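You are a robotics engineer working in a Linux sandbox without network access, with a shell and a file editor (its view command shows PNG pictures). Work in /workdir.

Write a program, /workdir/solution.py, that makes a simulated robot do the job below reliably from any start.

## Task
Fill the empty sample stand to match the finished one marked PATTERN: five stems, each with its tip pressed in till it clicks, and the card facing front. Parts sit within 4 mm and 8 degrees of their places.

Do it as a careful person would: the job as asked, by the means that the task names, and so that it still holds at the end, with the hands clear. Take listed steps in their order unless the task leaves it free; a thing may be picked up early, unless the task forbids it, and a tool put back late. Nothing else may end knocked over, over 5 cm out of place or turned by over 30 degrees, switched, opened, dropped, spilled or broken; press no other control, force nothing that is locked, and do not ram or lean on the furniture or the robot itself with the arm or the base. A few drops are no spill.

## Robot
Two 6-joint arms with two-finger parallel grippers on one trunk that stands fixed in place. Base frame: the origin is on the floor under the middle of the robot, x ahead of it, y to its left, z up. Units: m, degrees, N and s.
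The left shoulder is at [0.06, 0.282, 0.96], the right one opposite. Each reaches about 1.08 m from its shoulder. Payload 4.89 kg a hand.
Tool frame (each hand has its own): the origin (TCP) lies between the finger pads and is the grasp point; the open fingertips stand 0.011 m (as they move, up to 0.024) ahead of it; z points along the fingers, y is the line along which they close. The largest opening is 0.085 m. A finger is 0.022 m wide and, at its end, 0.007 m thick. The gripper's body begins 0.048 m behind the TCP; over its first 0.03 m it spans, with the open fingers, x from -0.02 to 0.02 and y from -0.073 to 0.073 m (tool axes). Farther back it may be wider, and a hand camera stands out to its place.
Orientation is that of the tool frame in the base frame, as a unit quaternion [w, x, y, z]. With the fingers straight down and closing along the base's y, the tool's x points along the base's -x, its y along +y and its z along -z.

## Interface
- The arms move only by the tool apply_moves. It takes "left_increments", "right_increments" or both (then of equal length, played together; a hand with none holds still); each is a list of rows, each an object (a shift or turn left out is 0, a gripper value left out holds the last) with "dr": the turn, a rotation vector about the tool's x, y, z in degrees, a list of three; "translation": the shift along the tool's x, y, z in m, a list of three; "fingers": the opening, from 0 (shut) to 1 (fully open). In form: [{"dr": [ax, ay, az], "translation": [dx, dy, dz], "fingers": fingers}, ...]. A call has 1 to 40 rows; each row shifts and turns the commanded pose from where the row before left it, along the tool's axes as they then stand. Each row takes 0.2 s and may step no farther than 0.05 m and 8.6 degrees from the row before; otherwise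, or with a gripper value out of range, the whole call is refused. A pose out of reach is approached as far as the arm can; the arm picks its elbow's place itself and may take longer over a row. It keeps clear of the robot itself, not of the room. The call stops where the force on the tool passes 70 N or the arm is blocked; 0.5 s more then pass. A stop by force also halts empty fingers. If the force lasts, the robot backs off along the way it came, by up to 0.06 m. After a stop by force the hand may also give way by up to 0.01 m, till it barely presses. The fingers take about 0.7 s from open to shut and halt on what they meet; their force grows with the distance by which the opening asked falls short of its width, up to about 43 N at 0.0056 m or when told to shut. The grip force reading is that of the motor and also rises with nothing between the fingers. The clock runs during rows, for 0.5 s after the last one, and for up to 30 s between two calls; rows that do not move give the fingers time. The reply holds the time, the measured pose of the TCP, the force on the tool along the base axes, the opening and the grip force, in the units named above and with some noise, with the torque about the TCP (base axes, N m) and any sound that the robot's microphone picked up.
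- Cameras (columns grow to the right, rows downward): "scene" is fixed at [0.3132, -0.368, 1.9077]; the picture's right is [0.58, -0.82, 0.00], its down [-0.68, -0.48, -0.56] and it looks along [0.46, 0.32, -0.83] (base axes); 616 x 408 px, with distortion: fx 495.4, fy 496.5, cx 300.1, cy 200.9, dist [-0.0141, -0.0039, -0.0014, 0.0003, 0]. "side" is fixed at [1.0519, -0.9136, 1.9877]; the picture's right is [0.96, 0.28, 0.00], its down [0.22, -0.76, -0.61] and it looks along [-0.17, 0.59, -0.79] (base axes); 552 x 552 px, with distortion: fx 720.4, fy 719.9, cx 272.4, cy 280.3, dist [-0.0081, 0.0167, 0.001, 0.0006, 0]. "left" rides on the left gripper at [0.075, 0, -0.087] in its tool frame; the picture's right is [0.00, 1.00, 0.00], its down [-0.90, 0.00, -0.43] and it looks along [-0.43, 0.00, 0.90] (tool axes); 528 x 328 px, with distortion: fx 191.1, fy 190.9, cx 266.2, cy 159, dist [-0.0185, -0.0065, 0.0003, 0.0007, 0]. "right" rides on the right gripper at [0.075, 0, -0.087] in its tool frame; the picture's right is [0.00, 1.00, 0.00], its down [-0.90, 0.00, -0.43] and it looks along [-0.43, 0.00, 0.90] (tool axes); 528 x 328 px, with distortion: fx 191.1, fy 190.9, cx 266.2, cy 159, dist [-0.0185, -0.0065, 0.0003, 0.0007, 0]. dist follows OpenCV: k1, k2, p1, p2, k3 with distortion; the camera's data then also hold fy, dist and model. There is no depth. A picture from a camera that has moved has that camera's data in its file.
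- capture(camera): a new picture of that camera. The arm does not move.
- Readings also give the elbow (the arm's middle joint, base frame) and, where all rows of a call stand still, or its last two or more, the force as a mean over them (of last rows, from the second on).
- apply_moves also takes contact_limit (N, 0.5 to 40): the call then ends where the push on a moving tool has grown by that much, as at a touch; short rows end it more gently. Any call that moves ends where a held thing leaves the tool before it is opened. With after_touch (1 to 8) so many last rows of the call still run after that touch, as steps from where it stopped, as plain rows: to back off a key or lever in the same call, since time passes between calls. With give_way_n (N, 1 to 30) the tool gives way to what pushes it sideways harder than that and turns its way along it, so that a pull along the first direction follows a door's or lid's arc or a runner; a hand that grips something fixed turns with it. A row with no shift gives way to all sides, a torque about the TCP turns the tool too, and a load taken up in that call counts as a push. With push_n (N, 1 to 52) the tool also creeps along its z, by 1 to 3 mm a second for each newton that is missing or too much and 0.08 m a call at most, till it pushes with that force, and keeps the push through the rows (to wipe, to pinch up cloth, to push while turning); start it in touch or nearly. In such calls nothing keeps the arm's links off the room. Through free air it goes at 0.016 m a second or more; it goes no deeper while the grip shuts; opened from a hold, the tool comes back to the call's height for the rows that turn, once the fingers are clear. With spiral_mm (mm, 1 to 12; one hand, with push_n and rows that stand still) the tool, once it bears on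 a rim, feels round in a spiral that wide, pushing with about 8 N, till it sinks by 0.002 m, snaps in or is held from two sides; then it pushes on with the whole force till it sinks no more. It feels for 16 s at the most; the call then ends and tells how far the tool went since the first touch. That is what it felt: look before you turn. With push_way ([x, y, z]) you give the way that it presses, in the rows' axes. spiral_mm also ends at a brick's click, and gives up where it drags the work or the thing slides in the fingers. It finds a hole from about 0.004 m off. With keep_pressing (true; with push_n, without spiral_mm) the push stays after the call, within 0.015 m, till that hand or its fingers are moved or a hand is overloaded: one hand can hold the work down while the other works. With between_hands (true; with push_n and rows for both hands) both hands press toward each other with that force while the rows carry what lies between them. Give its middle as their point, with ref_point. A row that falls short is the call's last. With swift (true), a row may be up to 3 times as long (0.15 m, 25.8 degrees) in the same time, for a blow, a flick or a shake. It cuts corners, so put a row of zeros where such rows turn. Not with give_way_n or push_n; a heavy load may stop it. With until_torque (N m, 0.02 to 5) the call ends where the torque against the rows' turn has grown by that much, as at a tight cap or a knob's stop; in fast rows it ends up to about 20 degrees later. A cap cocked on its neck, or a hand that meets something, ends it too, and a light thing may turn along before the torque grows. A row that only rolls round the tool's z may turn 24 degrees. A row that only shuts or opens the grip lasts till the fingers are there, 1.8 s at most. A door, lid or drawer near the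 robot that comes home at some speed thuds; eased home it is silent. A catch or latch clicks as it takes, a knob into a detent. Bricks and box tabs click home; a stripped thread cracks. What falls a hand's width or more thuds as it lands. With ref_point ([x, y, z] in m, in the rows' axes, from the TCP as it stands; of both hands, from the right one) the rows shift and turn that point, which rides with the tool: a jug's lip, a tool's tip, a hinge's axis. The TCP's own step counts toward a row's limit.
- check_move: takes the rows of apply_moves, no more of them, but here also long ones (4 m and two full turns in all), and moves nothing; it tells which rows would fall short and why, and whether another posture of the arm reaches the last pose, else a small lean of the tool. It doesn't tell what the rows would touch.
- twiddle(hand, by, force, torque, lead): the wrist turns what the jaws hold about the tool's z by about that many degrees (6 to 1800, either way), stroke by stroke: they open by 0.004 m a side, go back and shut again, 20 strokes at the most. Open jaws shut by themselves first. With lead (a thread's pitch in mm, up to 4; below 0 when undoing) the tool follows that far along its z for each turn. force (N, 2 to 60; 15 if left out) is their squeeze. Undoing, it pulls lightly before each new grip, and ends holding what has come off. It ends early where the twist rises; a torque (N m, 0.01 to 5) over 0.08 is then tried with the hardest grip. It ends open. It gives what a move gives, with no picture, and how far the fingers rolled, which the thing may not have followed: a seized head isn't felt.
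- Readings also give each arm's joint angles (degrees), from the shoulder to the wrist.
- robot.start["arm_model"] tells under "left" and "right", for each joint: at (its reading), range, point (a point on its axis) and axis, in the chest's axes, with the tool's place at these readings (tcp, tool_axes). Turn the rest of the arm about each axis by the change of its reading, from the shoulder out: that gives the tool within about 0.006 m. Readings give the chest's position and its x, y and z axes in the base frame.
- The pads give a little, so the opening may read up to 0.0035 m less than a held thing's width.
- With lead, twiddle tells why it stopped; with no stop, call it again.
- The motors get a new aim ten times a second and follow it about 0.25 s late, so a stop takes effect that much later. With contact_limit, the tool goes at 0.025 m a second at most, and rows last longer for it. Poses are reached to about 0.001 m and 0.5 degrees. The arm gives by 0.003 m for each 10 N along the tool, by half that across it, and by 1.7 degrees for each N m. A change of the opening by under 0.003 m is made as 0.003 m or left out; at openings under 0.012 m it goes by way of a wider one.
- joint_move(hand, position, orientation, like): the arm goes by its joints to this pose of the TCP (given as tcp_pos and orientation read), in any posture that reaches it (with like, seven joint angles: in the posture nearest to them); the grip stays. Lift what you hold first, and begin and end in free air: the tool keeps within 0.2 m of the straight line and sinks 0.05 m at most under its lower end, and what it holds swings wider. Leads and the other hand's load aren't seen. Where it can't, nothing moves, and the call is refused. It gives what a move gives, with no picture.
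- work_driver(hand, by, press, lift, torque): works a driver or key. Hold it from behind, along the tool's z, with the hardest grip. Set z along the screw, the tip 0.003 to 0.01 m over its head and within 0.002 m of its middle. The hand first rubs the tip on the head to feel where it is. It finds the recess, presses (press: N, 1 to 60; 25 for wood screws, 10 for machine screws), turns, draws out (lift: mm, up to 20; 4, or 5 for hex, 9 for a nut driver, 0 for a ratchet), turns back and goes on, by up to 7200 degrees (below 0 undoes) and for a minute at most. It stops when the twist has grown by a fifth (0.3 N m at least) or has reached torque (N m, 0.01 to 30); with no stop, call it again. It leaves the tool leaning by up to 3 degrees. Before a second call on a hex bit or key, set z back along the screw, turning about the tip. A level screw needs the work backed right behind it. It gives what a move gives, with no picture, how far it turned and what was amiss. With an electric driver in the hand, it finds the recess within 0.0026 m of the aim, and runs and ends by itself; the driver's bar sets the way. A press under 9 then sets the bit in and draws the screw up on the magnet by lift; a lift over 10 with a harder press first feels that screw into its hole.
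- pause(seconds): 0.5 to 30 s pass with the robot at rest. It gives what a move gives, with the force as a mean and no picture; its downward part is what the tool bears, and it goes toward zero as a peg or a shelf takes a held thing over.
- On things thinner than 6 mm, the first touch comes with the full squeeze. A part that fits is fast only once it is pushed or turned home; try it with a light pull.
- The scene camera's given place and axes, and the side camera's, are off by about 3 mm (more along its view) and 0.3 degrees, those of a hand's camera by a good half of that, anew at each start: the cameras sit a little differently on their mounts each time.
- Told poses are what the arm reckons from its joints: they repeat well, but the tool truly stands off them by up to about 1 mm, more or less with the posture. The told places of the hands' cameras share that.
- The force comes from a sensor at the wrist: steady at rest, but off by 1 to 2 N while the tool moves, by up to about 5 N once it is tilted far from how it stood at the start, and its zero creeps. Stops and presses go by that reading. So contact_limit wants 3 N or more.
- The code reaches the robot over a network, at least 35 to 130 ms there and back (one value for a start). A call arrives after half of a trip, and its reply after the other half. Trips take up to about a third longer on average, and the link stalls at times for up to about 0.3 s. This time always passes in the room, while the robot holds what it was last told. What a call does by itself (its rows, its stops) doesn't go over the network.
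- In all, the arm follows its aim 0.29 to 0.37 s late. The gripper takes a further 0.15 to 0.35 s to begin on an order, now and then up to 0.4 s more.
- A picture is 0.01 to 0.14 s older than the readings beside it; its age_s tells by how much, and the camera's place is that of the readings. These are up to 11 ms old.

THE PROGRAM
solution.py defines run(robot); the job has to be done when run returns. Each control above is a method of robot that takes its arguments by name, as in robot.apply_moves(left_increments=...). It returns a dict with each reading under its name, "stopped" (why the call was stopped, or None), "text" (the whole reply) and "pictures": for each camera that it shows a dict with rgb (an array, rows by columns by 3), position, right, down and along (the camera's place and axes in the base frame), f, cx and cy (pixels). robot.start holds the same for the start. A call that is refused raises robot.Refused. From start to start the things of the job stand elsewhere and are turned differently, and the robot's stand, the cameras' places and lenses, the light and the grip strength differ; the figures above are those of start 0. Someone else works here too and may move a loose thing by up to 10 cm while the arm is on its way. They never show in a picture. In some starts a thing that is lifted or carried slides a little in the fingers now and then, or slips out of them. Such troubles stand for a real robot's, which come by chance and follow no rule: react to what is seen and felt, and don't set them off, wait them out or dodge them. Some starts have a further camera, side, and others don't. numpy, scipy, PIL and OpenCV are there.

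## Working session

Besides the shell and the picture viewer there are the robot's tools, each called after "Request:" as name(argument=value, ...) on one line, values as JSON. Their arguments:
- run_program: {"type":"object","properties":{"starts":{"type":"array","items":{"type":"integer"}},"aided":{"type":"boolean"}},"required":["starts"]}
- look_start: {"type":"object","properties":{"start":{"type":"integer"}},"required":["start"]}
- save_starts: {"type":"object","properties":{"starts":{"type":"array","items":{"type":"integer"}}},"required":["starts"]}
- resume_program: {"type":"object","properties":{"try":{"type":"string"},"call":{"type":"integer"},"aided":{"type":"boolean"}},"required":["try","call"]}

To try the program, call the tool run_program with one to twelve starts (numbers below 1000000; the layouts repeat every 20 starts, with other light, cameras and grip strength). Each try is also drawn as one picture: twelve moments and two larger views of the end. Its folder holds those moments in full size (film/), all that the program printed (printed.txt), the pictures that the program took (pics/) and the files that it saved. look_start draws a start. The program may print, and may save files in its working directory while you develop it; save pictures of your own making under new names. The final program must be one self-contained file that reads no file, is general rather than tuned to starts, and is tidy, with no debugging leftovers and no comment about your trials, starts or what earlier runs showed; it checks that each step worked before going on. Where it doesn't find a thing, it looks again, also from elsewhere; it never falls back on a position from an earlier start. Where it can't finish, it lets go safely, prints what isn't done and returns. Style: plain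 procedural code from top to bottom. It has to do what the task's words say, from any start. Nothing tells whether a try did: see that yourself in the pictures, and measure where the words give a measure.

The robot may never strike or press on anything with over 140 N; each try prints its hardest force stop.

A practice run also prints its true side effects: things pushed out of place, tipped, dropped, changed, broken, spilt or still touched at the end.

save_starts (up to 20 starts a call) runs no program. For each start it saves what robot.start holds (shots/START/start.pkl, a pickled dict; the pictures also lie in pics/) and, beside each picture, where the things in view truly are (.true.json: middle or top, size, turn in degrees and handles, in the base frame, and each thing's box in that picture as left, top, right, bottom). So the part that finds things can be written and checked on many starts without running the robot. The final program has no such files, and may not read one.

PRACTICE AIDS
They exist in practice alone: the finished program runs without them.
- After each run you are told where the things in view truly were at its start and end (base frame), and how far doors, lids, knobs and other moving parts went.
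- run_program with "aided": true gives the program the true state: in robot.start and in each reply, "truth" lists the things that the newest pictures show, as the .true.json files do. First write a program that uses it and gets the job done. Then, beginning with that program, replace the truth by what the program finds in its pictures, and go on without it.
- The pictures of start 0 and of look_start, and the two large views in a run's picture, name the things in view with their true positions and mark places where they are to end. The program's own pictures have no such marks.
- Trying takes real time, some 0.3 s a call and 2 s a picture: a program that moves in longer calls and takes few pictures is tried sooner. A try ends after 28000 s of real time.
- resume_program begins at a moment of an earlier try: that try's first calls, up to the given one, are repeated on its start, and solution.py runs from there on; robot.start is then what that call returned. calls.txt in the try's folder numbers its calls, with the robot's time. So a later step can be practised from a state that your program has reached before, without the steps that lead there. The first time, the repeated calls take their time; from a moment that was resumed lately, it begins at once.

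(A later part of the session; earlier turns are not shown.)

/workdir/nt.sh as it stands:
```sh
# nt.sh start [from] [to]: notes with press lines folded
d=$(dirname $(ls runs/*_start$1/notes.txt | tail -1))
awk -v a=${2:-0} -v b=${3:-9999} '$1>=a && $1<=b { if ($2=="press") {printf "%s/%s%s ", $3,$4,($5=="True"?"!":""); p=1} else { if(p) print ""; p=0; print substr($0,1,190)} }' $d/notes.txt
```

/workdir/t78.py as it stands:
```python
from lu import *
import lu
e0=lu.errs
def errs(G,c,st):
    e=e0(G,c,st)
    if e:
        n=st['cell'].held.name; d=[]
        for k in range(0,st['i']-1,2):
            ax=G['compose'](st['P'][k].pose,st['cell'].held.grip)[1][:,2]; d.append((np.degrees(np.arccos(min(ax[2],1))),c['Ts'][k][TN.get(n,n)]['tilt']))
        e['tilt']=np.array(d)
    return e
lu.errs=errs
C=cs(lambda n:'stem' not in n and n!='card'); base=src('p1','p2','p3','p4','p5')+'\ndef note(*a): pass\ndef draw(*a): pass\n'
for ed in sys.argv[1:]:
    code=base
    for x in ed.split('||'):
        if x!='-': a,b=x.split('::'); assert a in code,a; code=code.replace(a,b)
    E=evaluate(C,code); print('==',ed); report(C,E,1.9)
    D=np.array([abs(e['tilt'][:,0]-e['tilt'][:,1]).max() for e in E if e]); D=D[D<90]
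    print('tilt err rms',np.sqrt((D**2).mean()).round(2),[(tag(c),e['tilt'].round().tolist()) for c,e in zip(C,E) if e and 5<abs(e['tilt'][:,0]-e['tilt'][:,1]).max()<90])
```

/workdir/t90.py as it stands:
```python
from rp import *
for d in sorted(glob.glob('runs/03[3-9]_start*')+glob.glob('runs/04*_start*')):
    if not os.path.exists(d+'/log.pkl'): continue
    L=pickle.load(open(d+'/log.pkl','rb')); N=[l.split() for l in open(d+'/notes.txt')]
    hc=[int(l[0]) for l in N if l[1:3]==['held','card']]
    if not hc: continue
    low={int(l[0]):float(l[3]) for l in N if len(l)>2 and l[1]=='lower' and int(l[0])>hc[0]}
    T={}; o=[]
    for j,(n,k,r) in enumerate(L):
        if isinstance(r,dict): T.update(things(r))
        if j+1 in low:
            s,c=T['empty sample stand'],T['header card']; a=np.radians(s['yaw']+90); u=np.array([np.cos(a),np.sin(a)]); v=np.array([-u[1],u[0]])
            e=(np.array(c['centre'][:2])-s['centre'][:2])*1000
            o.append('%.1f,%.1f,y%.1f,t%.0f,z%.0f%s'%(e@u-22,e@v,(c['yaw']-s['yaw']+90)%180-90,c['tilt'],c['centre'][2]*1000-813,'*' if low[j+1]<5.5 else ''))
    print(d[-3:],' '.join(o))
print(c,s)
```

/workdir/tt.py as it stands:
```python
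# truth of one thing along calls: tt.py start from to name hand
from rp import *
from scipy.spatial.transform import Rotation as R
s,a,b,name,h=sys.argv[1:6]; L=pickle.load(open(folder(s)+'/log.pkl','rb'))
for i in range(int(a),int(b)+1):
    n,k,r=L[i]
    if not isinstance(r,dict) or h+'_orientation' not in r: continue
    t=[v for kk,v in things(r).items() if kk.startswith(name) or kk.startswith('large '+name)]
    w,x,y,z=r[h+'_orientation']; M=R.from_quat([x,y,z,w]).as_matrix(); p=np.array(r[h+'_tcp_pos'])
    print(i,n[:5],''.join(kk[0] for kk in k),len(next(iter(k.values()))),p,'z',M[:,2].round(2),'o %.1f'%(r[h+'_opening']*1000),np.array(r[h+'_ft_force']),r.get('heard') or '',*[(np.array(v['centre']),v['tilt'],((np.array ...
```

Request:
run_program(starts=[268,269,270,271], aided=true)

```text
start 268: the program ran to its end; ended at 1519 s after 785 calls; force stops 0; side effects: none; picture: runs/039_start268/film.png
truly, at the start (base frame, m): empty sample stand middle [0.855, 0.007, 0.765], turned -85.0 degrees; header card middle [0.854, -0.232, 0.808], turned -89.0 degrees; pink sample stem middle [0.717, 0.243, 0.784], turned -91.0 degrees; white sample stem middle [0.718, 0.381, 0.784], turned -91.0 degrees; blue sample stem middle [0.716, 0.197, 0.784], turned -91.0 degrees; gold sample stem middle [0.717, 0.335, 0.784], turned -91.0 degrees; green sample stem middle [0.717, 0.289, 0.784], turned -91.0 degrees; mascara brush middle [0.743, -0.296, 0.754], turned -157.0 degrees; silicone tip middle [0.781, -0.318, 0.773], turned -89.0 degrees; large flocked tip middle [0.78, -0.276, 0.774], turned -89.0 degrees; steel ball tip middle [0.779, -0.234, 0.771], turned -89.0 degrees; stem board middle [0.717, 0.289, 0.756], turned -91.0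 degrees; pattern stand middle [0.838, 0.284, 0.803], turned -99.0 degrees; tip board middle [0.814, -0.233, 0.765], turned -89.0 degrees
truly, at the end (base frame, m): empty sample stand middle [0.863, 0.006, 0.765], turned -83.0 degrees; header card middle [0.886, 0.009, 0.813], turned -83.0 degrees; pink sample stem middle [0.838, 0.087, 0.785], turned -127.0 degrees; white sample stem middle [0.844, 0.046, 0.785], turned -97.0 degrees; blue sample stem middle [0.849, 0.004, 0.785], turned -98.0 degrees; gold sample stem middle [0.855, -0.037, 0.785], turned -98.0 degrees; green sample stem middle [0.859, -0.08, 0.785], turned -98.0 degrees; mascara brush middle [0.838, 0.087, 0.824], turned 31.0 degrees; silicone tip middle [0.844, 0.046, 0.821], turned -35.0 degrees; large flocked tip middle [0.849, 0.004, 0.822], turned -35.0 degrees; steel ball tip middle [0.855, -0.037, 0.819], turned -36.0 degrees; lip brush middle [0.859, -0.08, 0.824], turned 150.0 degrees; flocked tip middle [0.704, 0.657, 0.757], turned -71.0 degrees; flocked tip middle [0.723, 0.646, 0.757], turned -97.0 degrees; stem board middle [0.717, 0.289, 0.756], turned -91.0 degrees; tip tray middle [0.745, 0.669, 0.757], turned 0.0 degrees
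truly, parts that move: right press trigger slides from 0 (shut) to 3 (open) mm: -0 at the start, -0 to -0 on the way, -0 at the end; staking pin slides from 0 (shut) to 6 (open) mm: -0 at the start, -0 to -0 on the way, -0 at the end
Setback: the right hand's move was cut short: stopped in row 4 (left hand): the held thing left the tool; the commanded pose is now the measured one
Setback: the card has turned too far in the fingers
Setback: the left hand's move was cut short: stopped in row 4 (left hand): the held thing left the tool; the commanded pose is now the measured one
Setback: the card would not go in
Setback: the card can't be brought to its place as it is held
Setback: the card would not go in
Setback: the card can't be brought to its place as it is held
The stand matches the pattern.

start 269: the program ran to its end; ended at 882 s after 440 calls; force stops 0; side effects: none; picture: runs/039_start269/film.png
truly, at the start (base frame, m): empty sample stand middle [0.763, -0.012, 0.765], turned -83.0 degrees; header card middle [0.806, -0.28, 0.808], turned -90.0 degrees; pink sample stem middle [0.666, 0.195, 0.784], turned -79.0 degrees; white sample stem middle [0.639, 0.331, 0.784], turned -79.0 degrees; blue sample stem middle [0.675, 0.149, 0.784], turned -79.0 degrees; gold sample stem middle [0.648, 0.285, 0.784], turned -79.0 degrees; green sample stem middle [0.657, 0.24, 0.784], turned -79.0 degrees; mascara brush middle [0.655, 0.011, 0.754], turned 132.0 degrees; silicone tip middle [0.694, -0.44, 0.756], turned 35.0 degrees; large flocked tip middle [0.668, -0.385, 0.755], turned -144.0 degrees; steel ball tip middle [0.731, -0.28, 0.771], turned -90.0 degrees; lip brush middle [0.653, -0.317, 0.754], turned -146.0 degrees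; stem board middle [0.657, 0.24, 0.756], turned -79.0 degrees; tip board middle [0.766, -0.28, 0.765], turned -90.0 degrees; pattern stand middle [0.787, 0.283, 0.803], turned -95.0 degrees; finished wand middle [0.947, -0.231, 0.763], turned 88.0 degrees
truly, at the end (base frame, m): empty sample stand middle [0.762, -0.012, 0.765], turned -84.0 degrees; header card middle [0.783, -0.011, 0.813], turned -84.0 degrees; pink sample stem middle [0.739, 0.07, 0.785], turned -118.0 degrees; white sample stem middle [0.743, 0.028, 0.785], turned -86.0 degrees; blue sample stem middle [0.748, -0.013, 0.785], turned -91.0 degrees; gold sample stem middle [0.753, -0.056, 0.785], turned -86.0 degrees; green sample stem middle [0.757, -0.097, 0.785], turned -87.0 degrees; mascara brush middle [0.739, 0.07, 0.824], turned -145.0 degrees; silicone tip middle [0.743, 0.028, 0.821], turned -107.0 degrees; large flocked tip middle [0.748, -0.013, 0.822], turned -153.0 degrees; steel ball tip middle [0.753, -0.056, 0.819], turned -39.0 degrees; lip brush middle [0.757, -0.097, 0.824], turned -62.0 degrees; tip tray middle [0.695, 0.619, 0.757], turned 0.0 degrees; flocked tip middle [0.738, 0.608, 0.757], turned -75.0 degrees; flocked tip middle [0.734, 0.617, 0.757], turned -81.0 degrees; flocked tip middle [0.739, 0.629, 0.757], turned -78.0 degrees
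truly, parts that move: right press trigger slides from 0 (shut) to 3 (open) mm: -0 at the start, -0 to -0 on the way, -0 at the end; staking pin slides from 0 (shut) to 6 (open) mm: -0 at the start, -0 to -0 on the way, -0 at the end
The stand matches the pattern.

start 270: the program ran to its end; ended at 1150 s after 545 calls; force stops 0; side effects: none; picture: runs/039_start270/film.png
truly, at the start (base frame, m): empty sample stand middle [0.699, -0.056, 0.765], turned -87.0 degrees; header card middle [0.757, -0.348, 0.808], turned -86.0 degrees; pink sample stem middle [0.617, 0.146, 0.784], turned -88.0 degrees; white sample stem middle [0.612, 0.284, 0.784], turned -88.0 degrees; blue sample stem middle [0.618, 0.099, 0.784], turned -88.0 degrees; gold sample stem middle [0.614, 0.238, 0.784], turned -88.0 degrees; green sample stem middle [0.615, 0.192, 0.784], turned -88.0 degrees; mascara brush middle [0.776, -0.121, 0.754], turned -123.0 degrees; silicone tip middle [0.709, -0.483, 0.756], turned -6.0 degrees; large flocked tip middle [0.685, -0.395, 0.774], turned -86.0 degrees; steel ball tip middle [0.682, -0.354, 0.771], turned -86.0 degrees; lip brush middle [0.769, -0.197, 0.754], turned -176.0 degrees; tip board middle [0.717, -0.351, 0.765], turned -86.0 degrees; stem board middle [0.615, 0.192, 0.756], turned -88.0 degrees; pattern stand middle [0.739, 0.226, 0.803], turned -83.0 degrees; finished wand middle [0.897, -0.347, 0.763], turned 96.0 degrees
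truly, at the end (base frame, m): empty sample stand middle [0.701, -0.056, 0.765], turned -87.0 degrees; header card middle [0.719, -0.055, 0.813], turned -87.0 degrees; pink sample stem middle [0.682, 0.027, 0.785], turned -130.0 degrees; white sample stem middle [0.685, -0.015, 0.785], turned -102.0 degrees; blue sample stem middle [0.687, -0.057, 0.785], turned -100.0 degrees; gold sample stem middle [0.689, -0.099, 0.785], turned -100.0 degrees; green sample stem middle [0.692, -0.141, 0.785], turned -100.0 degrees; mascara brush middle [0.657, -0.132, 0.754], turned 20.0 degrees; silicone tip middle [0.684, -0.015, 0.821], turned 161.0 degrees; large flocked tip middle [0.687, -0.057, 0.822], turned -18.0 degrees; steel ball tip middle [0.689, -0.099, 0.819], turned -17.0 degrees; lip brush middle [0.692, -0.141, 0.824], turned -110.0 degrees; tip tray middle [0.645, 0.569, 0.757], turned 0.0 degrees; flocked tip middle [0.646, 0.588, 0.757], turned 109.0 degrees; flocked tip middle [0.669, 0.58, 0.757], turned 152.0 degrees; mobile phone middle [0.65, 0.65, 0.754], turned -87.0 degrees
truly, parts that move: right press trigger slides from 0 (shut) to 3 (open) mm: -0 at the start, -0 to -0 on the way, -0 at the end; staking pin slides from 0 (shut) to 6 (open) mm: -0 at the start, -0 to -0 on the way, -0 at the end
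Setback: the mascara brush slipped out of the fingers
Setback: the fingers did not get hold of the mascara brush
Setback: the fingers did not get hold of the mascara brush
Not done: mascara brush

start 271: the program ran to its end; ended at 1075 s after 540 calls; force stops 0; side effects: none; picture: runs/039_start271/film.png
truly, at the start (base frame, m): empty sample stand middle [0.884, 0.022, 0.765], turned -76.0 degrees; header card middle [0.899, -0.241, 0.808], turned -87.0 degrees; pink sample stem middle [0.761, 0.255, 0.784], turned -78.0 degrees; white sample stem middle [0.733, 0.391, 0.784], turned -78.0 degrees; blue sample stem middle [0.77, 0.21, 0.784], turned -78.0 degrees; gold sample stem middle [0.742, 0.345, 0.784], turned -78.0 degrees; green sample stem middle [0.751, 0.3, 0.784], turned -78.0 degrees; mascara brush middle [0.879, -0.45, 0.754], turned -137.0 degrees; silicone tip middle [0.828, -0.329, 0.773], turned -87.0 degrees; large flocked tip middle [0.826, -0.287, 0.774], turned -87.0 degrees; lip brush middle [0.754, -0.04, 0.754], turned -114.0 degrees; stem board middle [0.751, 0.3, 0.756], turned -78.0 degrees; pattern stand middle [0.903, 0.331, 0.803], turned -85.0 degrees
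truly, at the end (base frame, m): empty sample stand middle [0.881, 0.022, 0.765], turned -77.0 degrees; header card middle [0.9, 0.025, 0.813], turned -77.0 degrees; pink sample stem middle [0.848, 0.1, 0.785], turned -111.0 degrees; white sample stem middle [0.858, 0.059, 0.785], turned -75.0 degrees; blue sample stem middle [0.868, 0.018, 0.785], turned -75.0 degrees; gold sample stem middle [0.878, -0.022, 0.785], turned -107.0 degrees; green sample stem middle [0.887, -0.063, 0.785], turned -75.0 degrees; mascara brush middle [0.848, 0.1, 0.824], turned 174.0 degrees; silicone tip middle [0.858, 0.059, 0.821], turned -12.0 degrees; large flocked tip middle [0.868, 0.018, 0.822], turned -27.0 degrees; steel ball tip middle [0.878, -0.022, 0.819], turned -27.0 degrees; lip brush middle [0.887, -0.063, 0.824], turned -119.0 degrees; stem board middle [0.751, 0.3, 0.756], turned -78.0 degrees
truly, parts that move: right press trigger slides from 0 (shut) to 3 (open) mm: -0 at the start, -0 to -0 on the way, -0 at the end; staking pin slides from 0 (shut) to 6 (open) mm: -0 at the start, -0 to -0 on the way, -0 at the end
Setback: the gold stem slipped out of the fingers
Setback: the card would not go in
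The stand matches the pattern.
```

```bash
cd /workdir; export OMP_NUM_THREADS=1 OPENBLAS_NUM_THREADS=1; python3 ok.py 039; sh nt.sh 268 395 790 | grep -v "found\|spot\|standing" | cut -c1-150; python3 t90.py | tail -5 | cut -c1-900
```

```text
039_start268 ok  786 worst 1.2 tilt 2  ['empty sample stand 8'] ["right hand's move was cut sh", 'card has turned too far in t', "left hand's move was cut sho", 'card would not go in', "card can't be brought to its", 'card would not go in', "card can't be brought to its"] pecks 42 rocks 0
039_start269 ok  441 worst 1.6 tilt 1   [] pecks 17 rocks 0
039_start270 BAD 546 worst 175.7 tilt 94 [('mascara brush', array([ -26., -159.,  -70.]), 94), ('header card', array([-4., -0.,  0.]), 5)]  ['mascara brush slipped out of', 'fingers did not get hold of ', 'fingers did not get hold of '] pecks 10 rocks 0
039_start271 ok  541 worst 3.1 tilt 5   ['gold stem slipped out of the', 'card would not go in'] pecks 31 rocks 0
398 goal card 0.581 0.852 [0.199 0.170 0.045] [0.043 0.052 -0.013] [-0.262 -0.389 -1.3]
398 held card 0.778 -4 0.257 [-0.472 3.9 -5.1] [3.8 0.042 -0.031]
401 held card 0.671 -16 0.199 [-0.078 17.3 6.5] [16.0 0.025 -0.049]
404 held card 0.550 -20 0.228 [0.016 26.2 11.8] [19.4 0.015 -0.068]
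404 SETBACK the card has turned too far in the fingers
405 SETBACK the left hand's move was cut short: stopped in row 4 (left hand): the held thing left the tool; the commanded pose is now the measured one
424 card [0.007 0.006]
424 level [122 123 125 122 112 103 93 84 74 64 54 54 66 70 70 71]
428 goal card 0.639 0.873 [0.428 -0.254 0.878] [0.162 0.112 -0.261] [-0.852 0.346 -1.4]
428 held card 0.910 -12 0.448 [-0.532 19.0 14.5] [12.2 0.134 0.121]
431 held card 0.903 -12 0.632 [-0.800 20.1 9.2] [13.4 0.197 0.157]
434 held card 0.860 -12 0.589 [-1.2 18.6 9.3] [13.5 0.411 0.233]
437 held card 0.851 -12 0.560 [-1.2 18.6 9.6] [13.6 0.416 0.255]
438 peck [0.000 0.000]
439 lower True 24.5
441 peck [0.000 -1.2]
442 lower True 23.8
444 peck [0.000 1.2]
445 lower True 22.2
447 peck [-1.6 0.000]
448 lower True 22.2
450 peck [1.6 0.000]
451 lower True 21.7
453 peck [-1.6 -2.0]
454 lower True 20.1
458 goal card 0.685 0.919 [0.422 -0.290 0.788] [0.122 0.088 -0.140] [-1.0 -0.112 -1.4]
458 held card 0.871 -24 0.316 [-0.222 28.0 14.7] [26.1 -0.004 0.098]
461 held card 0.809 -24 0.596 [-0.999 30.0 15.2] [25.5 0.341 0.342]
464 held card 0.821 -24 0.592 [-1.2 28.8 15.3] [25.3 0.470 0.400]
467 held card 0.826 -24 0.515 [-1.2 27.6 16.5] [24.5 0.482 0.436]
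470 held card 0.838 -24 0.543 [-1.2 28.8 16.8] [25.4 0.512 0.432]
471 peck [-1.2 2.0]
472 lower True 8.4
474 peck [1.2 2.0]
475 lower True 7.0
477 peck [1.2 -2.0]
478 lower True 7.5
480 peck [0.000 -0.800]
481 lower True 7.0
483 peck [-0.400 -3.2]
484 lower True 7.3
486 peck [0.000 3.2]
487 lower True 7.4
489 SETBACK the card would not go in
508 card [0.008 0.006]
508 SETBACK the card can't be brought to its place as it is held
526 card [0.007 0.006]
526 level [117 118 119 116 106 96 87 78 68 58 49 51 64 70 71 71]
530 goal card 0.534 0.830 [0.308 0.093 0.726] [0.115 0.094 0.083] [-0.036 -0.228 -2.1]
530 held card 1.3 -24 0.377 [-0.464 29.9 12.7] [25.4 0.038 0.213]
533 held card 1.0 -24 0.662 [-1.2 30.1 10.1] [25.2 0.424 0.375]
536 held card 1.0 -24 0.679 [-1.5 27.8 14.6] [25.0 0.668 0.398]
539 held card 1.0 -24 0.688 [-1.6 27.2 15.3] [24.7 0.782 0.395]
542 held card 1.0 -24 0.677 [-1.6 27.2 15.1] [24.6 0.814 0.376]
543 peck [0.000 0.000]
544 lower True 8.0
546 peck [0.000 -1.2]
547 lower True 7.7
549 peck [0.000 1.2]
550 lower True 7.8
552 peck [-1.6 0.000]
553 lower True 7.3
555 peck [1.6 0.000]
556 lower True 8.3
558 peck [-1.6 -2.0]
559 lower True 7.6
563 goal card 0.647 0.907 [0.428 -0.014 0.534] [0.152 0.083 -0.007] [0.055 -0.244 -2.1]
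563 held card 0.879 -24 0.441 [-0.453 29.3 13.6] [25.7 0.156 0.270]
566 held card 0.711 -24 0.621 [-1.0 29.1 13.3] [25.9 0.323 0.327]
569 held card 0.738 -24 0.559 [-1.1 28.1 15.8] [25.8 0.428 0.402]
572 held card 0.756 -24 0.547 [-1.3 27.9 15.6] [25.6 0.542 0.412]
573 peck [-1.2 2.0]
574 lower True 6.1
576 peck [1.2 2.0]
577 lower True 6.7
579 peck [1.2 -2.0]
580 lower True 7.0
582 peck [0.000 -0.800]
583 lower True 6.1
585 peck [-0.400 -3.2]
586 lower True 6.4
588 peck [0.000 3.2]
589 lower True 6.4
591 SETBACK the card would not go in
610 card [0.007 0.006]
610 SETBACK the card can't be brought to its place as it is held
628 card [0.008 0.006]
628 level [116 117 118 114 105 95 86 76 67 57 47 50 63 70 71 71]
632 goal card 0.586 0.849 [0.271 -0.007 0.815] [0.275 0.030 -0.019] [-0.104 -0.210 -1.8]
632 held card 1.3 -24 0.379 [-0.631 28.5 13.8] [25.2 0.106 0.259]
635 held card 1.0 -24 0.552 [-1.2 28.6 12.7] [24.6 0.407 0.394]
638 held card 1.0 -24 0.545 [-1.1 26.0 16.9] [24.0 0.411 0.411]
641 held card 1.0 -24 0.550 [-1.1 25.7 17.4] [23.7 0.482 0.401]
642 peck [0.000 0.000]
643 lower True 11.9
645 peck [0.000 -1.2]
646 lower True 11.5
648 peck [0.000 1.2]
649 lower True 12.1
651 peck [-1.6 0.000]
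652 lower True 11.2
654 peck [1.6 0.000]
655 lower True 11.6
657 peck [-1.6 -2.0]
658 lower True 11.4
662 goal card 0.696 0.933 [0.518 -0.092 0.901] [0.194 0.098 -0.143] [-0.036 -0.149 -2.1]
662 held card 1.0 -24 0.650 [-0.801 30.7 13.2] [26.3 0.123 -0.004]
665 held card 0.812 -24 0.645 [-0.866 29.8 9.3] [24.7 0.270 0.428]
668 held card 0.791 -24 0.608 [-0.976 30.2 9.7] [24.6 0.348 0.446]
669 peck [-1.2 2.0]
670 lower True 1.2
690 card [0.232 0.006]
692 sight card 0.734 [-0.002 -0.000 0.342]
695 pick card right False 0.024
696 width 2.0
697 lift -1.1 2.0
698 lift -1.3 2.0
699 lift -0.800 2.0
699 level [53 77 93 101 101 101 101 101 77 76]
703 goal card 0.587 0.843 [0.342 -0.083 0.022] [-0.002 0.081 -0.020] [-0.247 -0.079 -1.3]
703 held card 1.1 0 0.313 [0.066 -8.3 -0.284] [0.198 0.053 -0.131]
706 held card 1.2 -4 0.533 [0.136 6.2 8.7] [4.8 0.126 -0.070]
709 held card 1.2 -4 0.568 [0.022 6.2 8.7] [4.8 0.184 -0.081]
710 peck [0.000 0.000]
711 lower True 1.0
715 sight lip brush 1.5 [0.824 -0.106 -0.000]
718 pick lip brush right False 0.507
719 width 7.1
720 lift -1.3 7.1
721 lift -0.900 7.1
722 lift -1.5 7.1
722 level [45 45 45 45 46 53 53 53 53 53 46 45 45 45 38 30 30 42 50 50 50]
733 fits 3 [[lip 1.6]] lip brush [0.729 0.003 0.754] [0.705 0.707 0.052] None
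736 sight lip brush 1.8 [-0.411 -0.070 0.000]
739 pick lip brush left False 0.055
740 width 6.8
741 lift 0.400 6.8
742 lift -0.500 6.8
743 lift 0.000 6.8
743 level [34 33 35 39 39 38 38 37 37 37 37 38 38 39 45 52 59 66 90 106 106]
747 goal lip brush 0.501 0.612 [-0.228 -0.011 0.111] [0.377 0.026 0.000] [0.925 0.234 0.894]
750 held lip brush 1.7 0 0.772 [-1.3 0.089 -0.685] [0.080 0.092 0.000]
753 held lip brush 1.7 0 0.784 [-1.4 0.094 -0.729] [0.086 0.693 0.000]
754 peck [0.000 0.000]
2.8/5.0 3.4/4.9 4.6/4.5 5.9/4.2 6.6/3.4 7.4/3.1 8.4/2.6 6.9/-0.471! 
784 card [0.006 0.289]
785 END real 799.3 cpu 108.3 sim 1519.5
268 -58.6,-232.3,y-5.0,t23,z29 -57.8,-234.4,y-6.0,t22,z28 -57.6,-232.4,y-6.0,t21,z26 -58.8,-234.3,y-5.0,t21,z26 -57.7,-233.4,y-6.0,t20,z24 -59.1,-236.2,y-5.0,t19,z24 -58.7,-233.3,y-5.0,t8,z15 -56.8,-234.5,y-5.0,t7,z15 -56.3,-238.6,y-5.0,t8,z16 -57.2,-237.5,y-5.0,t7,z15 -58.4,-239.3,y-5.0,t7,z15 -57.6,-232.4,y-5.0,t7,z16 -57.0,-235.5,y-5.0,t8,z16 -56.2,-237.6,y-5.0,t8,z16 -56.0,-235.6,y-5.0,t8,z16 -58.1,-236.4,y-5.0,t8,z16 -56.1,-236.6,y-5.0,t8,z16 -57.3,-238.5,y-5.0,t8,z16 -57.8,-234.4,y-5.0,t7,z16 -55.8,-234.6,y-6.0,t7,z15 -55.2,-237.7,y-6.0,t7,z15 -55.1,-236.7,y-5.0,t7,z16 -57.4,-239.5,y-5.0,t7,z15 -56.6,-232.5,y-5.0,t7,z16 -56.0,-235.6,y-5.0,t9,z13 -56.2,-237.6,y-5.0,t9,z14 -56.0,-235.6,y-5.0,t9,z13 -57.1,-236.5,y-5.0,t9,z13 -55.1,-236.7,y-5.0,t9,z13 -56.3,-238.6,y-6.0,t9,z14 -57.8,-234.4,y-5.0,t8,z22* 0.2,0.3,y0.0,t0,z15*
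269 -0.9,-0.6,y-1.0,t0,z21* -0.9,-0.2,y0.0,t1,z21* 1.5,3.6,y0.0,t1,z21 -3.3,-4.0,y1.0,t0,z22 -3.6,3.1,y1.0,t1,z22 0.7,-4.4,y1.0,t1,z21 -1.0,-1.2,y0.0,t1,z22*
270 1.0,-0.2,y0.0,t0,z16*
271 -0.4,3.9,y0.0,t1,z15 -2.6,3.4,y-1.0,t0,z15 -1.1,5.1,y0.0,t0,z15 -2.6,3.4,y0.0,t0,z15 1.5,3.4,y0.0,t0,z15 -3.1,1.5,y0.0,t0,z15 -1.9,6.3,y-1.0,t0,z15 -0.4,8.0,y-1.0,t1,z14 0.3,2.7,y-1.0,t0,z15 -1.4,4.1,y0.0,t0,z15 -0.9,2.0,y-1.0,t0,z14 -0.2,9.0,y-1.0,t0,z15 -0.2,0.7,y-1.0,t0,z15 -1.6,-1.0,y-1.0,t0,z15 -1.9,2.2,y-1.0,t1,z14 -3.1,1.5,y-1.0,t1,z14 0.1,1.7,y-1.0,t0,z14 -2.6,-0.7,y-1.0,t0,z14 -1.9,2.2,y-1.0,t0,z14 0.3,2.7,y-1.0,t0,z14 0.3,-1.4,y-1.0,t0,z15*
{'name': 'header card', 'centre': [0.903, 0.026, 0.828], 'size': [0.19, 0.002, 0.088], 'yaw': -77.0, 'tilt': 0, 'foot_top_z': [0.783, 0.872]} {'name': 'empty sample stand', 'centre': [0.881, 0.022, 0.765], 'size': [0.22, 0.07, 0.031], 'yaw': -76.0, 'tilt': 0, 'foot_top_z': [0.75, 0.781]}
```

```bash
cd /workdir; sh nt.sh 270 150 560 | grep -v "found\|spot\|standing\|goal\|held\|peck\|lift" | cut -c1-170
```

```text
150 width 6.4
153 level [32 32 29 29 37 37 37 37 37 37 29 29 29 48 65 65]
165 lower True 1.2
170 sight mascara brush 2.0 [-0.874 -0.431 -0.000]
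173 pick mascara brush right False 0.337
174 width 9.9
177 level [48 67 77 77 77 77 77 69 59 50]
188 fits 3 [[mas 1.6]] mascara brush [0.613 -0.175 0.754] [-0.812 -0.580 -0.070] None
190 sight mascara brush 1.7 [0.409 1.2 0.000]
193 pick mascara brush right False 0.571
194 width 9.6
197 level [34 33 32 31 30 30 29 29 29 29 30 30 31 32 33 38 38 37 37 37 37 38 38 45 53 60 67 90 107 107]
198 SETBACK the mascara brush slipped out of the fingers
216 card [0.294 0.005]
216 suspects [[1.5 0.653 -0.128] [0.620 0.762 -0.113] [0.596 0.816 0.150] [0.589 0.615 0.102] [0.583 0.812 0.108] [0.572 0.611 0.289]]
222 fits 3 [[mas 1.6]] mascara brush [0.657 -0.131 0.754] [0.495 -0.866 -0.070] None
224 sight silicone tip 1.7 [-0.764 2.2 -0.000]
227 pick silicone tip right False -0.008
228 width 10.2
231 level [36 40 50 56 55 55 54 54 54 46 38 31 32 31 30 29 37 37 37 30 30 31 45 67 90 107 107]
5.2/5.7 6.0/5.5 6.2/4.5 7.5/4.0 8.6/3.6 10.5/3.0 6.9/0.513! 
255 sight flocked tip 0.732 [0.002 -0.250 0.000]
258 pick flocked tip right False -0.056
259 width 9.6
262 level [54 53 53 53 29 37 37 37 29 29 29 39 67 90 107 107]
5.1/6.0 5.6/5.7 7.0/5.3 8.6/4.0 9.1/3.7 6.5/1.0! 
288 sight steel ball tip 1.2 [0.000 0.000 0.000]
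291 pick steel ball tip right False 0.144
292 width 12.2
295 level [33 33 29 29 37 37 37 29 29 29 44 67 90 107 107]
4.1/4.8 4.5/4.6 6.7/4.3 7.4/3.0 9.2/2.3 6.7/-0.399! 
318 sight lip brush 1.7 [-1.1 0.189 0.000]
321 pick lip brush right False 0.437
322 width 9.0
325 level [45 54 78 101 101 101 101 85 62]
336 fits 3 [[lip 1.6]] lip brush [0.609 -0.059 0.754] [-0.689 -0.723 0.052] None
338 sight lip brush 1.6 [0.345 1.3 0.000]
341 pick lip brush right False 0.073
342 width 7.0
345 level [41 40 39 38 38 37 37 37 37 38 38 39 39 38 38 33 33 37 42 46 51 57 62 67 90 107 107]
2.4/7.0 3.6/6.6 6.0/6.2 5.9/5.3 7.5/4.8 8.0/4.5 9.6/3.9 8.1/1.2! 
386 card [0.296 0.005]
404 card [0.293 0.005]
406 sight card 0.662 [0.000 -0.000 0.063]
409 pick card right False 0.500
410 width 1.9
413 level [45 45 45 53 53 53 53 53 53 76 76]
425 lower True 0.488
429 sight mascara brush 0.845 [-0.160 -4.9 0.000]
432 pick mascara brush right True 4.9
433 width 0
434 SETBACK the fingers did not get hold of the mascara brush
452 card [0.004 0.359]
452 suspects [[1.4 0.654 -0.128] [0.837 0.758 -0.408] [0.834 0.758 -0.308] [0.832 0.756 -0.386] [0.831 0.759 -0.330] [0.821 0.756 -0.288]]
458 fits 3 [[mas 1.5]] mascara brush [0.656 -0.131 0.754] [0.491 -0.868 -0.070] None
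460 sight mascara brush 1.4 [0.360 1.1 0.000]
463 pick mascara brush right False -3.1
465 width 0.000
466 SETBACK the fingers did not get hold of the mascara brush
484 card [0.005 0.128]
484 suspects [[1.1 0.654 -0.128] [0.725 0.908 0.189] [0.673 0.845 0.115] [0.530 0.818 0.154] [0.524 0.725 -0.156] [0.522 0.719 0.046]]
490 fits 3 [[mas 1.2]] mascara brush [0.658 -0.132 0.754] [0.497 -0.865 -0.070] None
508 card [0.005 0.126]
526 card [0.004 0.130]
544 card [0.003 0.129]
545 END real 548.9 cpu 96.0 sim 1149.6
```

```bash
cd /workdir; export OMP_NUM_THREADS=1 OPENBLAS_NUM_THREADS=1; python3 tt.py 270 427 434 mascara right | cut -c1-220;  python3 tt.py 270 459 467 mascara right | cut -c1-220; sh nt.sh 268 340 399 | grep -v "found\|spot\|standing" | cut -c1-150; python3 tt.py 268 366 378 header left | cut -c1-220
```

```text
427 apply l 20 [ 0.724 -0.055  0.86 ] z [ 0.01  0.   -1.  ] o 22.1 [-1.   1.  -0.1]  (array([ 0.655, -0.131,  0.754]), 94, array([ 72.,  74., 105.])) 
428 apply r 26 [ 0.645 -0.122  0.816] z [ 0.68 -0.19 -0.71] o 49.9 [-1.2  2.5 -0.2]  (array([ 0.655, -0.131,  0.754]), 94, array([35., -6., 53.])) 
430 apply r 5 [ 0.645 -0.127  0.816] z [ 0.7  -0.11 -0.71] o 42.9 [-0.9  3.2 -0.9]  (array([ 0.655, -0.131,  0.754]), 94, array([37., -2., 51.])) 
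431 apply rc 9 [ 0.645 -0.128  0.783] z [ 0.7  -0.11 -0.71] o 42.9 [-1.   2.8 -0.2]  (array([ 0.655, -0.131,  0.754]), 94, array([13., -1., 28.])) 
432 apply rc 5 [ 0.645 -0.128  0.781] z [ 0.7  -0.11 -0.71] o 42.9 [-1.   2.5 -0.3]  (array([ 0.655, -0.131,  0.754]), 94, array([11., -2., 26.])) stopped in row 4 (right hand): the force
433 apply r 4 [ 0.645 -0.128  0.782] z [ 0.7  -0.11 -0.71] o 42.9 [-1.1  2.6 -0.7]  (array([ 0.655, -0.131,  0.754]), 94, array([12., -2., 27.])) 
434 apply r 1 [ 0.645 -0.128  0.782] z [ 0.7  -0.11 -0.71] o 42.9 [-0.9  2.8 -0.8]  (array([ 0.655, -0.131,  0.754]), 94, array([12., -2., 27.])) 
459 apply r 18 [ 0.646 -0.136  0.837] z [-0.23 -0.13 -0.97] o 49.6 [-0.8  0.3  0.4]  (array([ 0.655, -0.131,  0.754]), 94, array([32., -0., 78.])) 
461 apply r 4 [ 0.646 -0.135  0.837] z [-0.23 -0.12 -0.96] o 43.5 [-0.4  0.2  0.2]  (array([ 0.655, -0.131,  0.754]), 94, array([31.,  1., 78.])) 
462 apply rc 13 [ 0.646 -0.136  0.786] z [-0.23 -0.12 -0.96] o 43.5 [-0.1  0.2  0.4]  (array([ 0.655, -0.131,  0.754]), 94, array([18.,  0., 28.])) 
463 apply rc 7 [ 0.646 -0.136  0.775] z [-0.23 -0.12 -0.96] o 43.5 [1.2 1.7 3.1]  (array([ 0.655, -0.131,  0.754]), 94, array([15., -0., 17.])) 
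464 apply r 4 [ 0.646 -0.136  0.777] z [-0.24 -0.12 -0.96] o 43.5 [ 0.1  0.3 -0.1]  (array([ 0.655, -0.131,  0.754]), 94, array([16., -0., 19.])) 
465 apply r 1 [ 0.646 -0.136  0.777] z [-0.24 -0.12 -0.96] o 0.0 [0.  0.2 0.5]  (array([ 0.657, -0.132,  0.754]), 94, array([17.,  2., 19.])) 
466 apply r 1 [ 0.646 -0.136  0.777] z [-0.24 -0.12 -0.96] o 43.5 [-0.1 -0.1  0.5]  (array([ 0.657, -0.132,  0.754]), 94, array([17.,  2., 19.])) 
467 apply r 28 [ 0.451 -0.5    1.002] z [-0. -0. -1.] o 43.5 [-0.3  1.2 -0.3]  (array([ 0.657, -0.132,  0.754]), 94, array([-208.,  368.,  246.])) 
341 card [0.263 0.006]
360 card [0.271 0.006]
362 sight card 0.772 [-0.000 0.000 0.303]
365 pick card right False -0.376
366 width 2.0
367 lift -1.2 2.0
368 lift -0.900 2.0
369 lift -1.3 2.0
369 level [53 77 101 101 101 101 93 76 76]
373 goal card 0.622 0.820 [0.535 0.054 0.258] [0.026 0.043 -0.193] [-0.345 -0.263 -1.3]
373 held card 1.3 0 0.332 [0.063 3.6 0.465] [0.675 -0.056 0.125]
374 SETBACK the right hand's move was cut short: stopped in row 4 (left hand): the held thing left the tool; the commanded pose is now the measured on
394 card [0.007 0.006]
394 level [140 139 123 99 76 52 47 57 69 81 94 95 96 98 100 94 97 88]
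398 goal card 0.581 0.852 [0.199 0.170 0.045] [0.043 0.052 -0.013] [-0.262 -0.389 -1.3]
398 held card 0.778 -4 0.257 [-0.472 3.9 -5.1] [3.8 0.042 -0.031]
366 apply r 1 [0.45  0.501 1.   ] z [-0.01  0.   -1.  ] o 84.8 [ 0.4 -0.7  0.5]  (array([ 0.855, -0.232,  0.808]), 0, array([-394., -740.,  187.])) 
367 apply r 5 [0.45  0.501 1.   ] z [-0.01  0.   -1.  ] o 84.8 [ 0.3 -0.5  0. ]  (array([ 0.856, -0.232,  0.817]), 0, array([-394., -740.,  178.])) 
368 apply r 5 [0.45  0.501 1.   ] z [-0.01  0.   -1.  ] o 84.8 [ 0.  -0.8  0.1]  (array([ 0.855, -0.231,  0.824]), 0, array([-393., -739.,  171.])) 
369 apply r 5 [0.45  0.501 1.   ] z [-0.01  0.   -1.  ] o 84.8 [ 0.5 -0.6  0.1]  (array([ 0.856, -0.231,  0.833]), 0, array([-394., -739.,  162.])) 
370 apply r 11 [0.45  0.501 1.   ] z [-0.01  0.   -1.  ] o 84.8 [ 0.3 -0.5 -0.3]  (array([0.879, 0.006, 0.87 ]), 0, array([-421., -503.,  125.])) 
371 apply l 24 [0.871 0.083 0.927] z [ 0.68 -0.14 -0.72] o 20.7 [-8.2 22.5  3.2]  (array([ 0.885, -0.005,  0.869]), 1, array([ 16., -83.,  64.])) 
374 apply r 5 [0.87  0.078 0.926] z [ 0.68 -0.15 -0.72] o 20.1 [-0.7  2.9  1. ]  (array([0.885, 0.001, 0.847]), 12, array([ 31., -73.,  78.])) stopped in row 4 (left hand): the held t
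375 apply l 23 [0.437 0.48  1.009] z [-0.01  0.01 -1.  ] o 19.6 [ 0.6 -0.5 -0.2]  (array([0.883, 0.002, 0.846]), 12, array([-432., -495.,  151.])) 
376 apply r 28 [0.437 0.48  1.009] z [-0.01  0.01 -1.  ] o 19.6 [ 0.7 -0.6  0. ]  (array([ 0.462, -0.503,  0.951]), 13, array([   8., -984.,   46.])) 
377 apply l 15 [0.711 0.315 0.904] z [ 0.41  0.02 -0.91] o 84.8 [0.3 0.6 0.6]  (array([ 0.462, -0.503,  0.951]), 13, array([ 229., -809., -164.])) 
```

```bash
cd /workdir; export OMP_NUM_THREADS=1 OPENBLAS_NUM_THREADS=1; sh nt.sh 271 400 540 | grep "card" | cut -c1-150; cat ds.py; cat lu.py; cat mkset.py
```

```text
402 held card 1.7 0 0.566 [-0.696 -2.6 0.032] [-0.112 0.156 -0.081]
405 held card 1.7 0 0.537 [-0.049 -5.5 0.182] [-0.067 -0.184 -0.019]
408 held card 1.7 0 0.526 [-0.048 -5.4 0.073] [-0.080 -0.191 -0.045]
429 goal card 0.581 0.898 [-1.3 1.3 -0.876] [-0.096 -0.092 0.204] [1.6 -1.0 1.1]
429 held card 1.5 0 0.622 [0.675 -3.3 1.8] [-0.089 -0.320 0.124]
432 held card 1.7 0 0.520 [0.122 -5.8 0.073] [0.061 -0.225 0.080]
435 held card 1.7 0 0.531 [0.147 -5.9 0.094] [-0.003 -0.263 0.028]
454 SETBACK the card would not go in
473 card [0.003 0.006]
478 goal card 0.592 0.877 [-1.1 1.0 -0.784] [-0.019 -0.078 0.509] [1.7 -0.858 1.3]
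478 held card 1.2 -4 0.419 [-0.127 7.7 -6.6] [5.0 -0.122 -0.038]
481 held card 1.5 -4 0.666 [0.389 -1.6 -9.6] [5.3 -0.311 0.315]
484 held card 1.5 -4 0.629 [0.175 -1.5 -9.6] [5.2 -0.309 0.102]
505 goal card 0.543 0.858 [-1.5 1.2 -1.3] [0.016 -0.103 0.493] [1.9 -1.1 1.8]
505 held card 1.2 -4 0.402 [-0.166 7.3 -6.8] [4.9 -0.039 -0.000]
508 held card 1.5 -4 0.619 [-0.794 -1.1 -10.1] [5.1 0.171 -0.163]
511 held card 1.5 -4 0.642 [-0.610 -1.0 -10.1] [5.1 0.058 -0.148]
539 card [0.003 0.146]
from rp import *
import copy
def prog(code=None):
    G={}; exec(compile(code or src('p1','p2','p3','p4','p5')+'\ndef note(*a): pass\ndef draw(*a): pass\n','sol','exec'),G); return G
def unpack(q):
    raw=dict(q['raw']); raw['rgb']=cv2.imread(raw['file'])[...,::-1].copy(); h,w=raw['rgb'].shape[:2]
    from types import SimpleNamespace
    return SimpleNamespace(**q['d'],raw=raw,image=np.float32(raw['rgb']/q['w']),mask=np.unpackbits(q['mask'])[:h*w].reshape(h,w).astype(np.float32))
def cases(kind,runs=('030',)):
    return [c for r in runs for f in sorted(glob.glob(f'runs/{r}*/set.pkl')) for c in pickle.load(open(f,'rb')) if c['kind']==kind]
def mk(c):
    from types import SimpleNamespace
    cell=SimpleNamespace(**copy.deepcopy(c['cell'])); cell.records=[unpack(q) for q in c.get('records',[])]; cell.news=[]; return cell
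def tr(c,n): return c['T'][TN.get(n,n)]
# offline evaluation of line_up
from ds import *
import multiprocessing as mp
def runcase(G,c,trace=None):
    cell=mk(c); cell.card_to="stand"; name,hand=cell.held.name,cell.held.hand
    P=[unpack(q) for q in c['pics']]; st=dict(i=0,notes=[])
    class End(Exception): pass
    def take(cell,h):
        if st['i']>=len(P): raise End
        st['i']+=1; return P[st['i']-1]
    sg=G['_sg']=G.get('_sg',G['sight_goal'])
    def sight_goal(*a):
        r=sg(*a); st['goal']=r[0]; st['reg']=r[1]; return r
    G.update(take=take,hold_over=lambda *a:None,opening=lambda cell,h:c['width'][0],sight_goal=sight_goal,note=lambda *a:st['notes'].append(a))
    if trace: G['draw']=trace
    try: G['line_up'](cell,c['turned'])
    except End: pass
    except G['Setback'] as e: st['fail']=str(e)
    st.update(cell=cell,P=P)
    return st
def errs(G,c,st):
    cell=st['cell']; name=cell.held.name; k=st['i']-2; T=c['Ts'][k]; t=np.array(T[TN.get(name,name)]['centre'])
    h=0.044 if name=='card' else G['RODS'][name].length/2
    if 'goal' not in st: return None
    if name in G['TIPS']: g=np.array(T[TN[G['stem_for'](cell,name)]]['centre'])
    else:
        s=T['empty sample stand']; sp=(*s['centre'][:2],s['yaw']+90)
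        g=G['card_pose']('stand',sp)[0] if name=='card' else G['carry'](G['on_bench'](sp),G['SOCKETS'][cell.sockets[name]])
    pose=st['P'][k].pose; es=G['compose'](pose,cell.held.grip); pl=G['compose'](pose,cell.held.planned)
    R=st['goal'][1]
    e=((G['carry'](es,[0,0,h])-t)@R*1000); ge=((st['goal'][0]-g)@R*1000); pe=(G['carry'](pl,[0,0,h])-t)@R*1000
    return dict(held=e,goal=ge[:2],plan=pe,reg=st['reg']*1000,fail=st.get('fail'),n=st['i'])
def cs(sel):
    return [c for c in pickle.load(open('lineup.pkl','rb')) if sel(c['cell']['held'].name)]
def tag(c): return c['d'][-3:]+':'+str(c['i'])+' '+c['cell']['held'].name[:3]
def _one(i):
    st=runcase(_G,_C[i]); return errs(_G,_C[i],st)
def evaluate(C,code=None):
    global _G,_C
    cv2.setNumThreads(1); _G=prog(code); _C=C
    with mp.Pool(2) as p: return p.map(_one,range(len(C)),4)
def report(C,E,thr=1.3):
    import collections
    by=collections.defaultdict(list)
    for c,e in zip(C,E):
        if e is None: print(tag(c),'no goal'); continue
        d=e['held'][:2]-e['goal']; n=c['cell']['held'].name; by['stem' if 'stem' in n else n].append(np.r_[d,e['held'][2],e['plan'],e['goal']])
        if np.linalg.norm(d)>thr or abs(e['held'][2])>2 or e['fail']: print(tag(c),c['cell']['held'].hand,'err',d.round(1),'held',e['held'].round(1),'goal',e['goal'].round(1),'plan',e['plan'].round(1),'reg',e['reg'].round(1),e['n'],e['fail'] or '')
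    for k,v in by.items():
        v=np.array(v); print('%-15s'%k,len(v),'rms',np.sqrt((np.clip(v,-3,3)**2).mean(0)).round(2),'mean',np.median(v,0).round(1))
if __name__=='__main__':
    C=cs(lambda n:'stem' not in n and n!='card'); E=evaluate(C); report(C,E)
# collect the inputs of look_round / suspects / plan_rescue with the truth, by replay
from rp import *
import multiprocessing as mp, copy
def pack(p):
    w=p.raw['rgb'].reshape(-1,3).sum(0)/p.image.reshape(-1,3).astype(float).sum(0)
    d={k:v for k,v in vars(p).items() if k not in('image','mask','raw')}
    return dict(d=d,w=w,mask=np.packbits(p.mask>0.5),raw={k:v for k,v in p.raw.items() if k!='rgb'})
def snap(cell): return copy.deepcopy({k:v for k,v in vars(cell).items() if k not in('robot','reading','records')})
def one(d):
    out=[]
    def patch(G):
        lr,su,pr=G['look_round'],G['suspects'],G['approach']
        def T(): return copy.deepcopy(G['REC'].truth)
        def look_round(cell,point):
            pics=lr(cell,point); out.append(dict(kind='inspect',d=d,i=len(G['REC'].log)-1,cell=snap(cell),point=point,pics=[pack(p) for p in pics],lost=G['lost'](cell),T=T(),records=[pack(p) for p in cell.records])); return pics
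        def suspects(cell,pics,records,names):
            out.append(dict(kind='suspects',d=d,i=len(G['REC'].log)-1,cell=snap(cell),pics=[pack(p) for p in pics],records=[pack(p) for p in records],lost=names,T=T())); return su(cell,pics,records,names)
        def approach(cell,name,planner):
            if planner is G['plan_rescue']: out.append(dict(kind='rescue',d=d,i=len(G['REC'].log)-1,cell=snap(cell),name=name,T=T()))
            return pr(cell,name,planner)
        sp=G['sight_part']
        def sight_part(cell,pic,name):
            out.append(dict(kind='sight',d=d,i=len(G['REC'].log)-1,cell=snap(cell),name=name,pics=[pack(pic)],T=T())); return sp(cell,pic,name)
        lu,tk=G['line_up'],G['take']
        def line_up(cell,turned):
            c=dict(kind='lineup',d=d,i=len(G['REC'].log)-1,cell=snap(cell),turned=turned,pics=[],Ts=[],width=[]); out.append(c)
            def take(cell,hand):
                p=tk(cell,hand); c['pics'].append(pack(p)); c['Ts'].append(T()); c['width'].append(G['opening'](cell,cell.held.hand)); return p
            G['take']=take
            try: return lu(cell,turned)
            finally: G['take']=tk
        G.update(line_up=line_up,print=lambda *a:None,sight_part=sight_part,look_round=look_round,suspects=suspects,approach=approach)
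    try: replay(d,patch=patch)
    except Exception as e: print(d,repr(e))
    pickle.dump(out,open(d+'/set.pkl','wb')); return d,len(out)
if __name__=='__main__':
    cv2.setNumThreads(1)
    for o in mp.Pool(2,maxtasksperchild=1).imap_unordered(one,[d for r in sys.argv[1:] for d in sorted(glob.glob(f'runs/{r}*'))],1): print(*o,flush=True)
```

```bash
cd /workdir; export OMP_NUM_THREADS=1 OPENBLAS_NUM_THREADS=1; time python3 mkset.py 037 038 039 2>&1 | tail -30; cat lv.py; cat t78.py | head -30
```

```text
Still running in the background as job /tmp/bash_jobs.1000/a61aaf15f995 (pid 11460).
```

```bash
cd /workdir; ls runs/03[789]*/set.pkl | wc -l; ps aux | grep mkset | head; free -m
```

```text
12
agent    11653  1.7  0.0   4320   360 ?        S    11:19   0:00 grep mkset
               total        used        free      shared  buff/cache   available
Mem:            3984        3899          85          13          51          85
Swap:              0           0           0
```

```bash
cd /workdir; kill -- -$(cat /tmp/bash_jobs.1000/a61aaf15f995/pid); sleep 2; du -sh runs/03[6789]*/set.pkl | head -20; df -h . | tail -1; rm runs/03[789]*/set.pkl; sed -i "s/if k not in('robot','reading','records')/if k not in('robot','reading','records','news')/" mkset.py; cat lv.py; cat t78.py | head -30
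```

```text
4.1M	runs/036_start238/set.pkl
20M	runs/036_start239/set.pkl
5.7M	runs/036_start241/set.pkl
18M	runs/036_start244/set.pkl
21M	runs/036_start245/set.pkl
484M	runs/037_start248/set.pkl
529M	runs/037_start249/set.pkl
455M	runs/037_start250/set.pkl
396M	runs/037_start251/set.pkl
440M	runs/037_start252/set.pkl
455M	runs/037_start253/set.pkl
411M	runs/037_start254/set.pkl
367M	runs/037_start255/set.pkl
367M	runs/037_start256/set.pkl
484M	runs/037_start257/set.pkl
514M	runs/038_start258/set.pkl
440M	runs/038_start259/set.pkl
/dev/vda        252G   16G   66G  19% /
from lu import *
def view(C,tags,code=None,r=34,scale=5):
    G=prog(code); ims=[];lab=[]
    for c in C:
        if tag(c).split()[0] not in tags: continue
        st=runcase(G,c); cell=st['cell']; name=cell.held.name; k=st['i']-2; P=st['P']
        print(tag(c)); [print('   ',*[np.round(x,2) if not isinstance(x,str) else x for x in n]) for n in st['notes']]
        T=c['Ts'][k][TN.get(name,name)]; es=G['compose'](P[k].pose,cell.held.grip); pl=G['compose'](P[k].pose,cell.held.planned)
        h=G['RODS'][name].length/2; foot=np.array(T['centre'])-h*pl[1][:,2]
        df=G['changes'](P[k+1],P[1]); q=copy.copy(P[k+1]); q.raw=dict(q.raw); q.raw['rgb']=np.uint8(np.clip(128+df.image*400,0,255))
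        for p in (P[0],P[k],P[1],P[k+1],q):
            im=cv2.resize(p.raw['rgb'],None,fx=scale,fy=scale,interpolation=cv2.INTER_CUBIC)
            if p is P[k] or p is q:
                im=draw(G,p,[G['carry'](es,b) for b in G['SHAPES'][name]],im,(255,0,0),scale); im=draw(G,p,G['rod_bodies'](name,foot,pl[1][:,2]),im,(0,255,0),scale)
            at=G['carry'](G['compose'](P[0].pose,cell.held.planned),[0,0,h]) if p is P[0] else foot+0.01*G['UP']
            ims.append(crop(G,p,im,at,r,scale)[::-1,::-1]); lab.append(tag(c))
    sheet(ims,5,'v/a.png',1,lab)
if __name__=='__main__': view(cs(lambda n:True),sys.argv[1:])
from lu import *
import lu
e0=lu.errs
def errs(G,c,st):
    e=e0(G,c,st)
    if e:
        n=st['cell'].held.name; d=[]
        for k in range(0,st['i']-1,2):
            ax=G['compose'](st['P'][k].pose,st['cell'].held.grip)[1][:,2]; d.append((np.degrees(np.arccos(min(ax[2],1))),c['Ts'][k][TN.get(n,n)]['tilt']))
        e['tilt']=np.array(d)
    return e
lu.errs=errs
C=cs(lambda n:'stem' not in n and n!='card'); base=src('p1','p2','p3','p4','p5')+'\ndef note(*a): pass\ndef draw(*a): pass\n'
for ed in sys.argv[1:]:
    code=base
    for x in ed.split('||'):
        if x!='-': a,b=x.split('::'); assert a in code,a; code=code.replace(a,b)
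    E=evaluate(C,code); print('==',ed); report(C,E,1.9)
    D=np.array([abs(e['tilt'][:,0]-e['tilt'][:,1]).max() for e in E if e]); D=D[D<90]
    print('tilt err rms',np.sqrt((D**2).mean()).round(2),[(tag(c),e['tilt'].round().tolist()) for c,e in zip(C,E) if e and 5<abs(e['tilt'][:,0]-e['tilt'][:,1]).max()<90])
```

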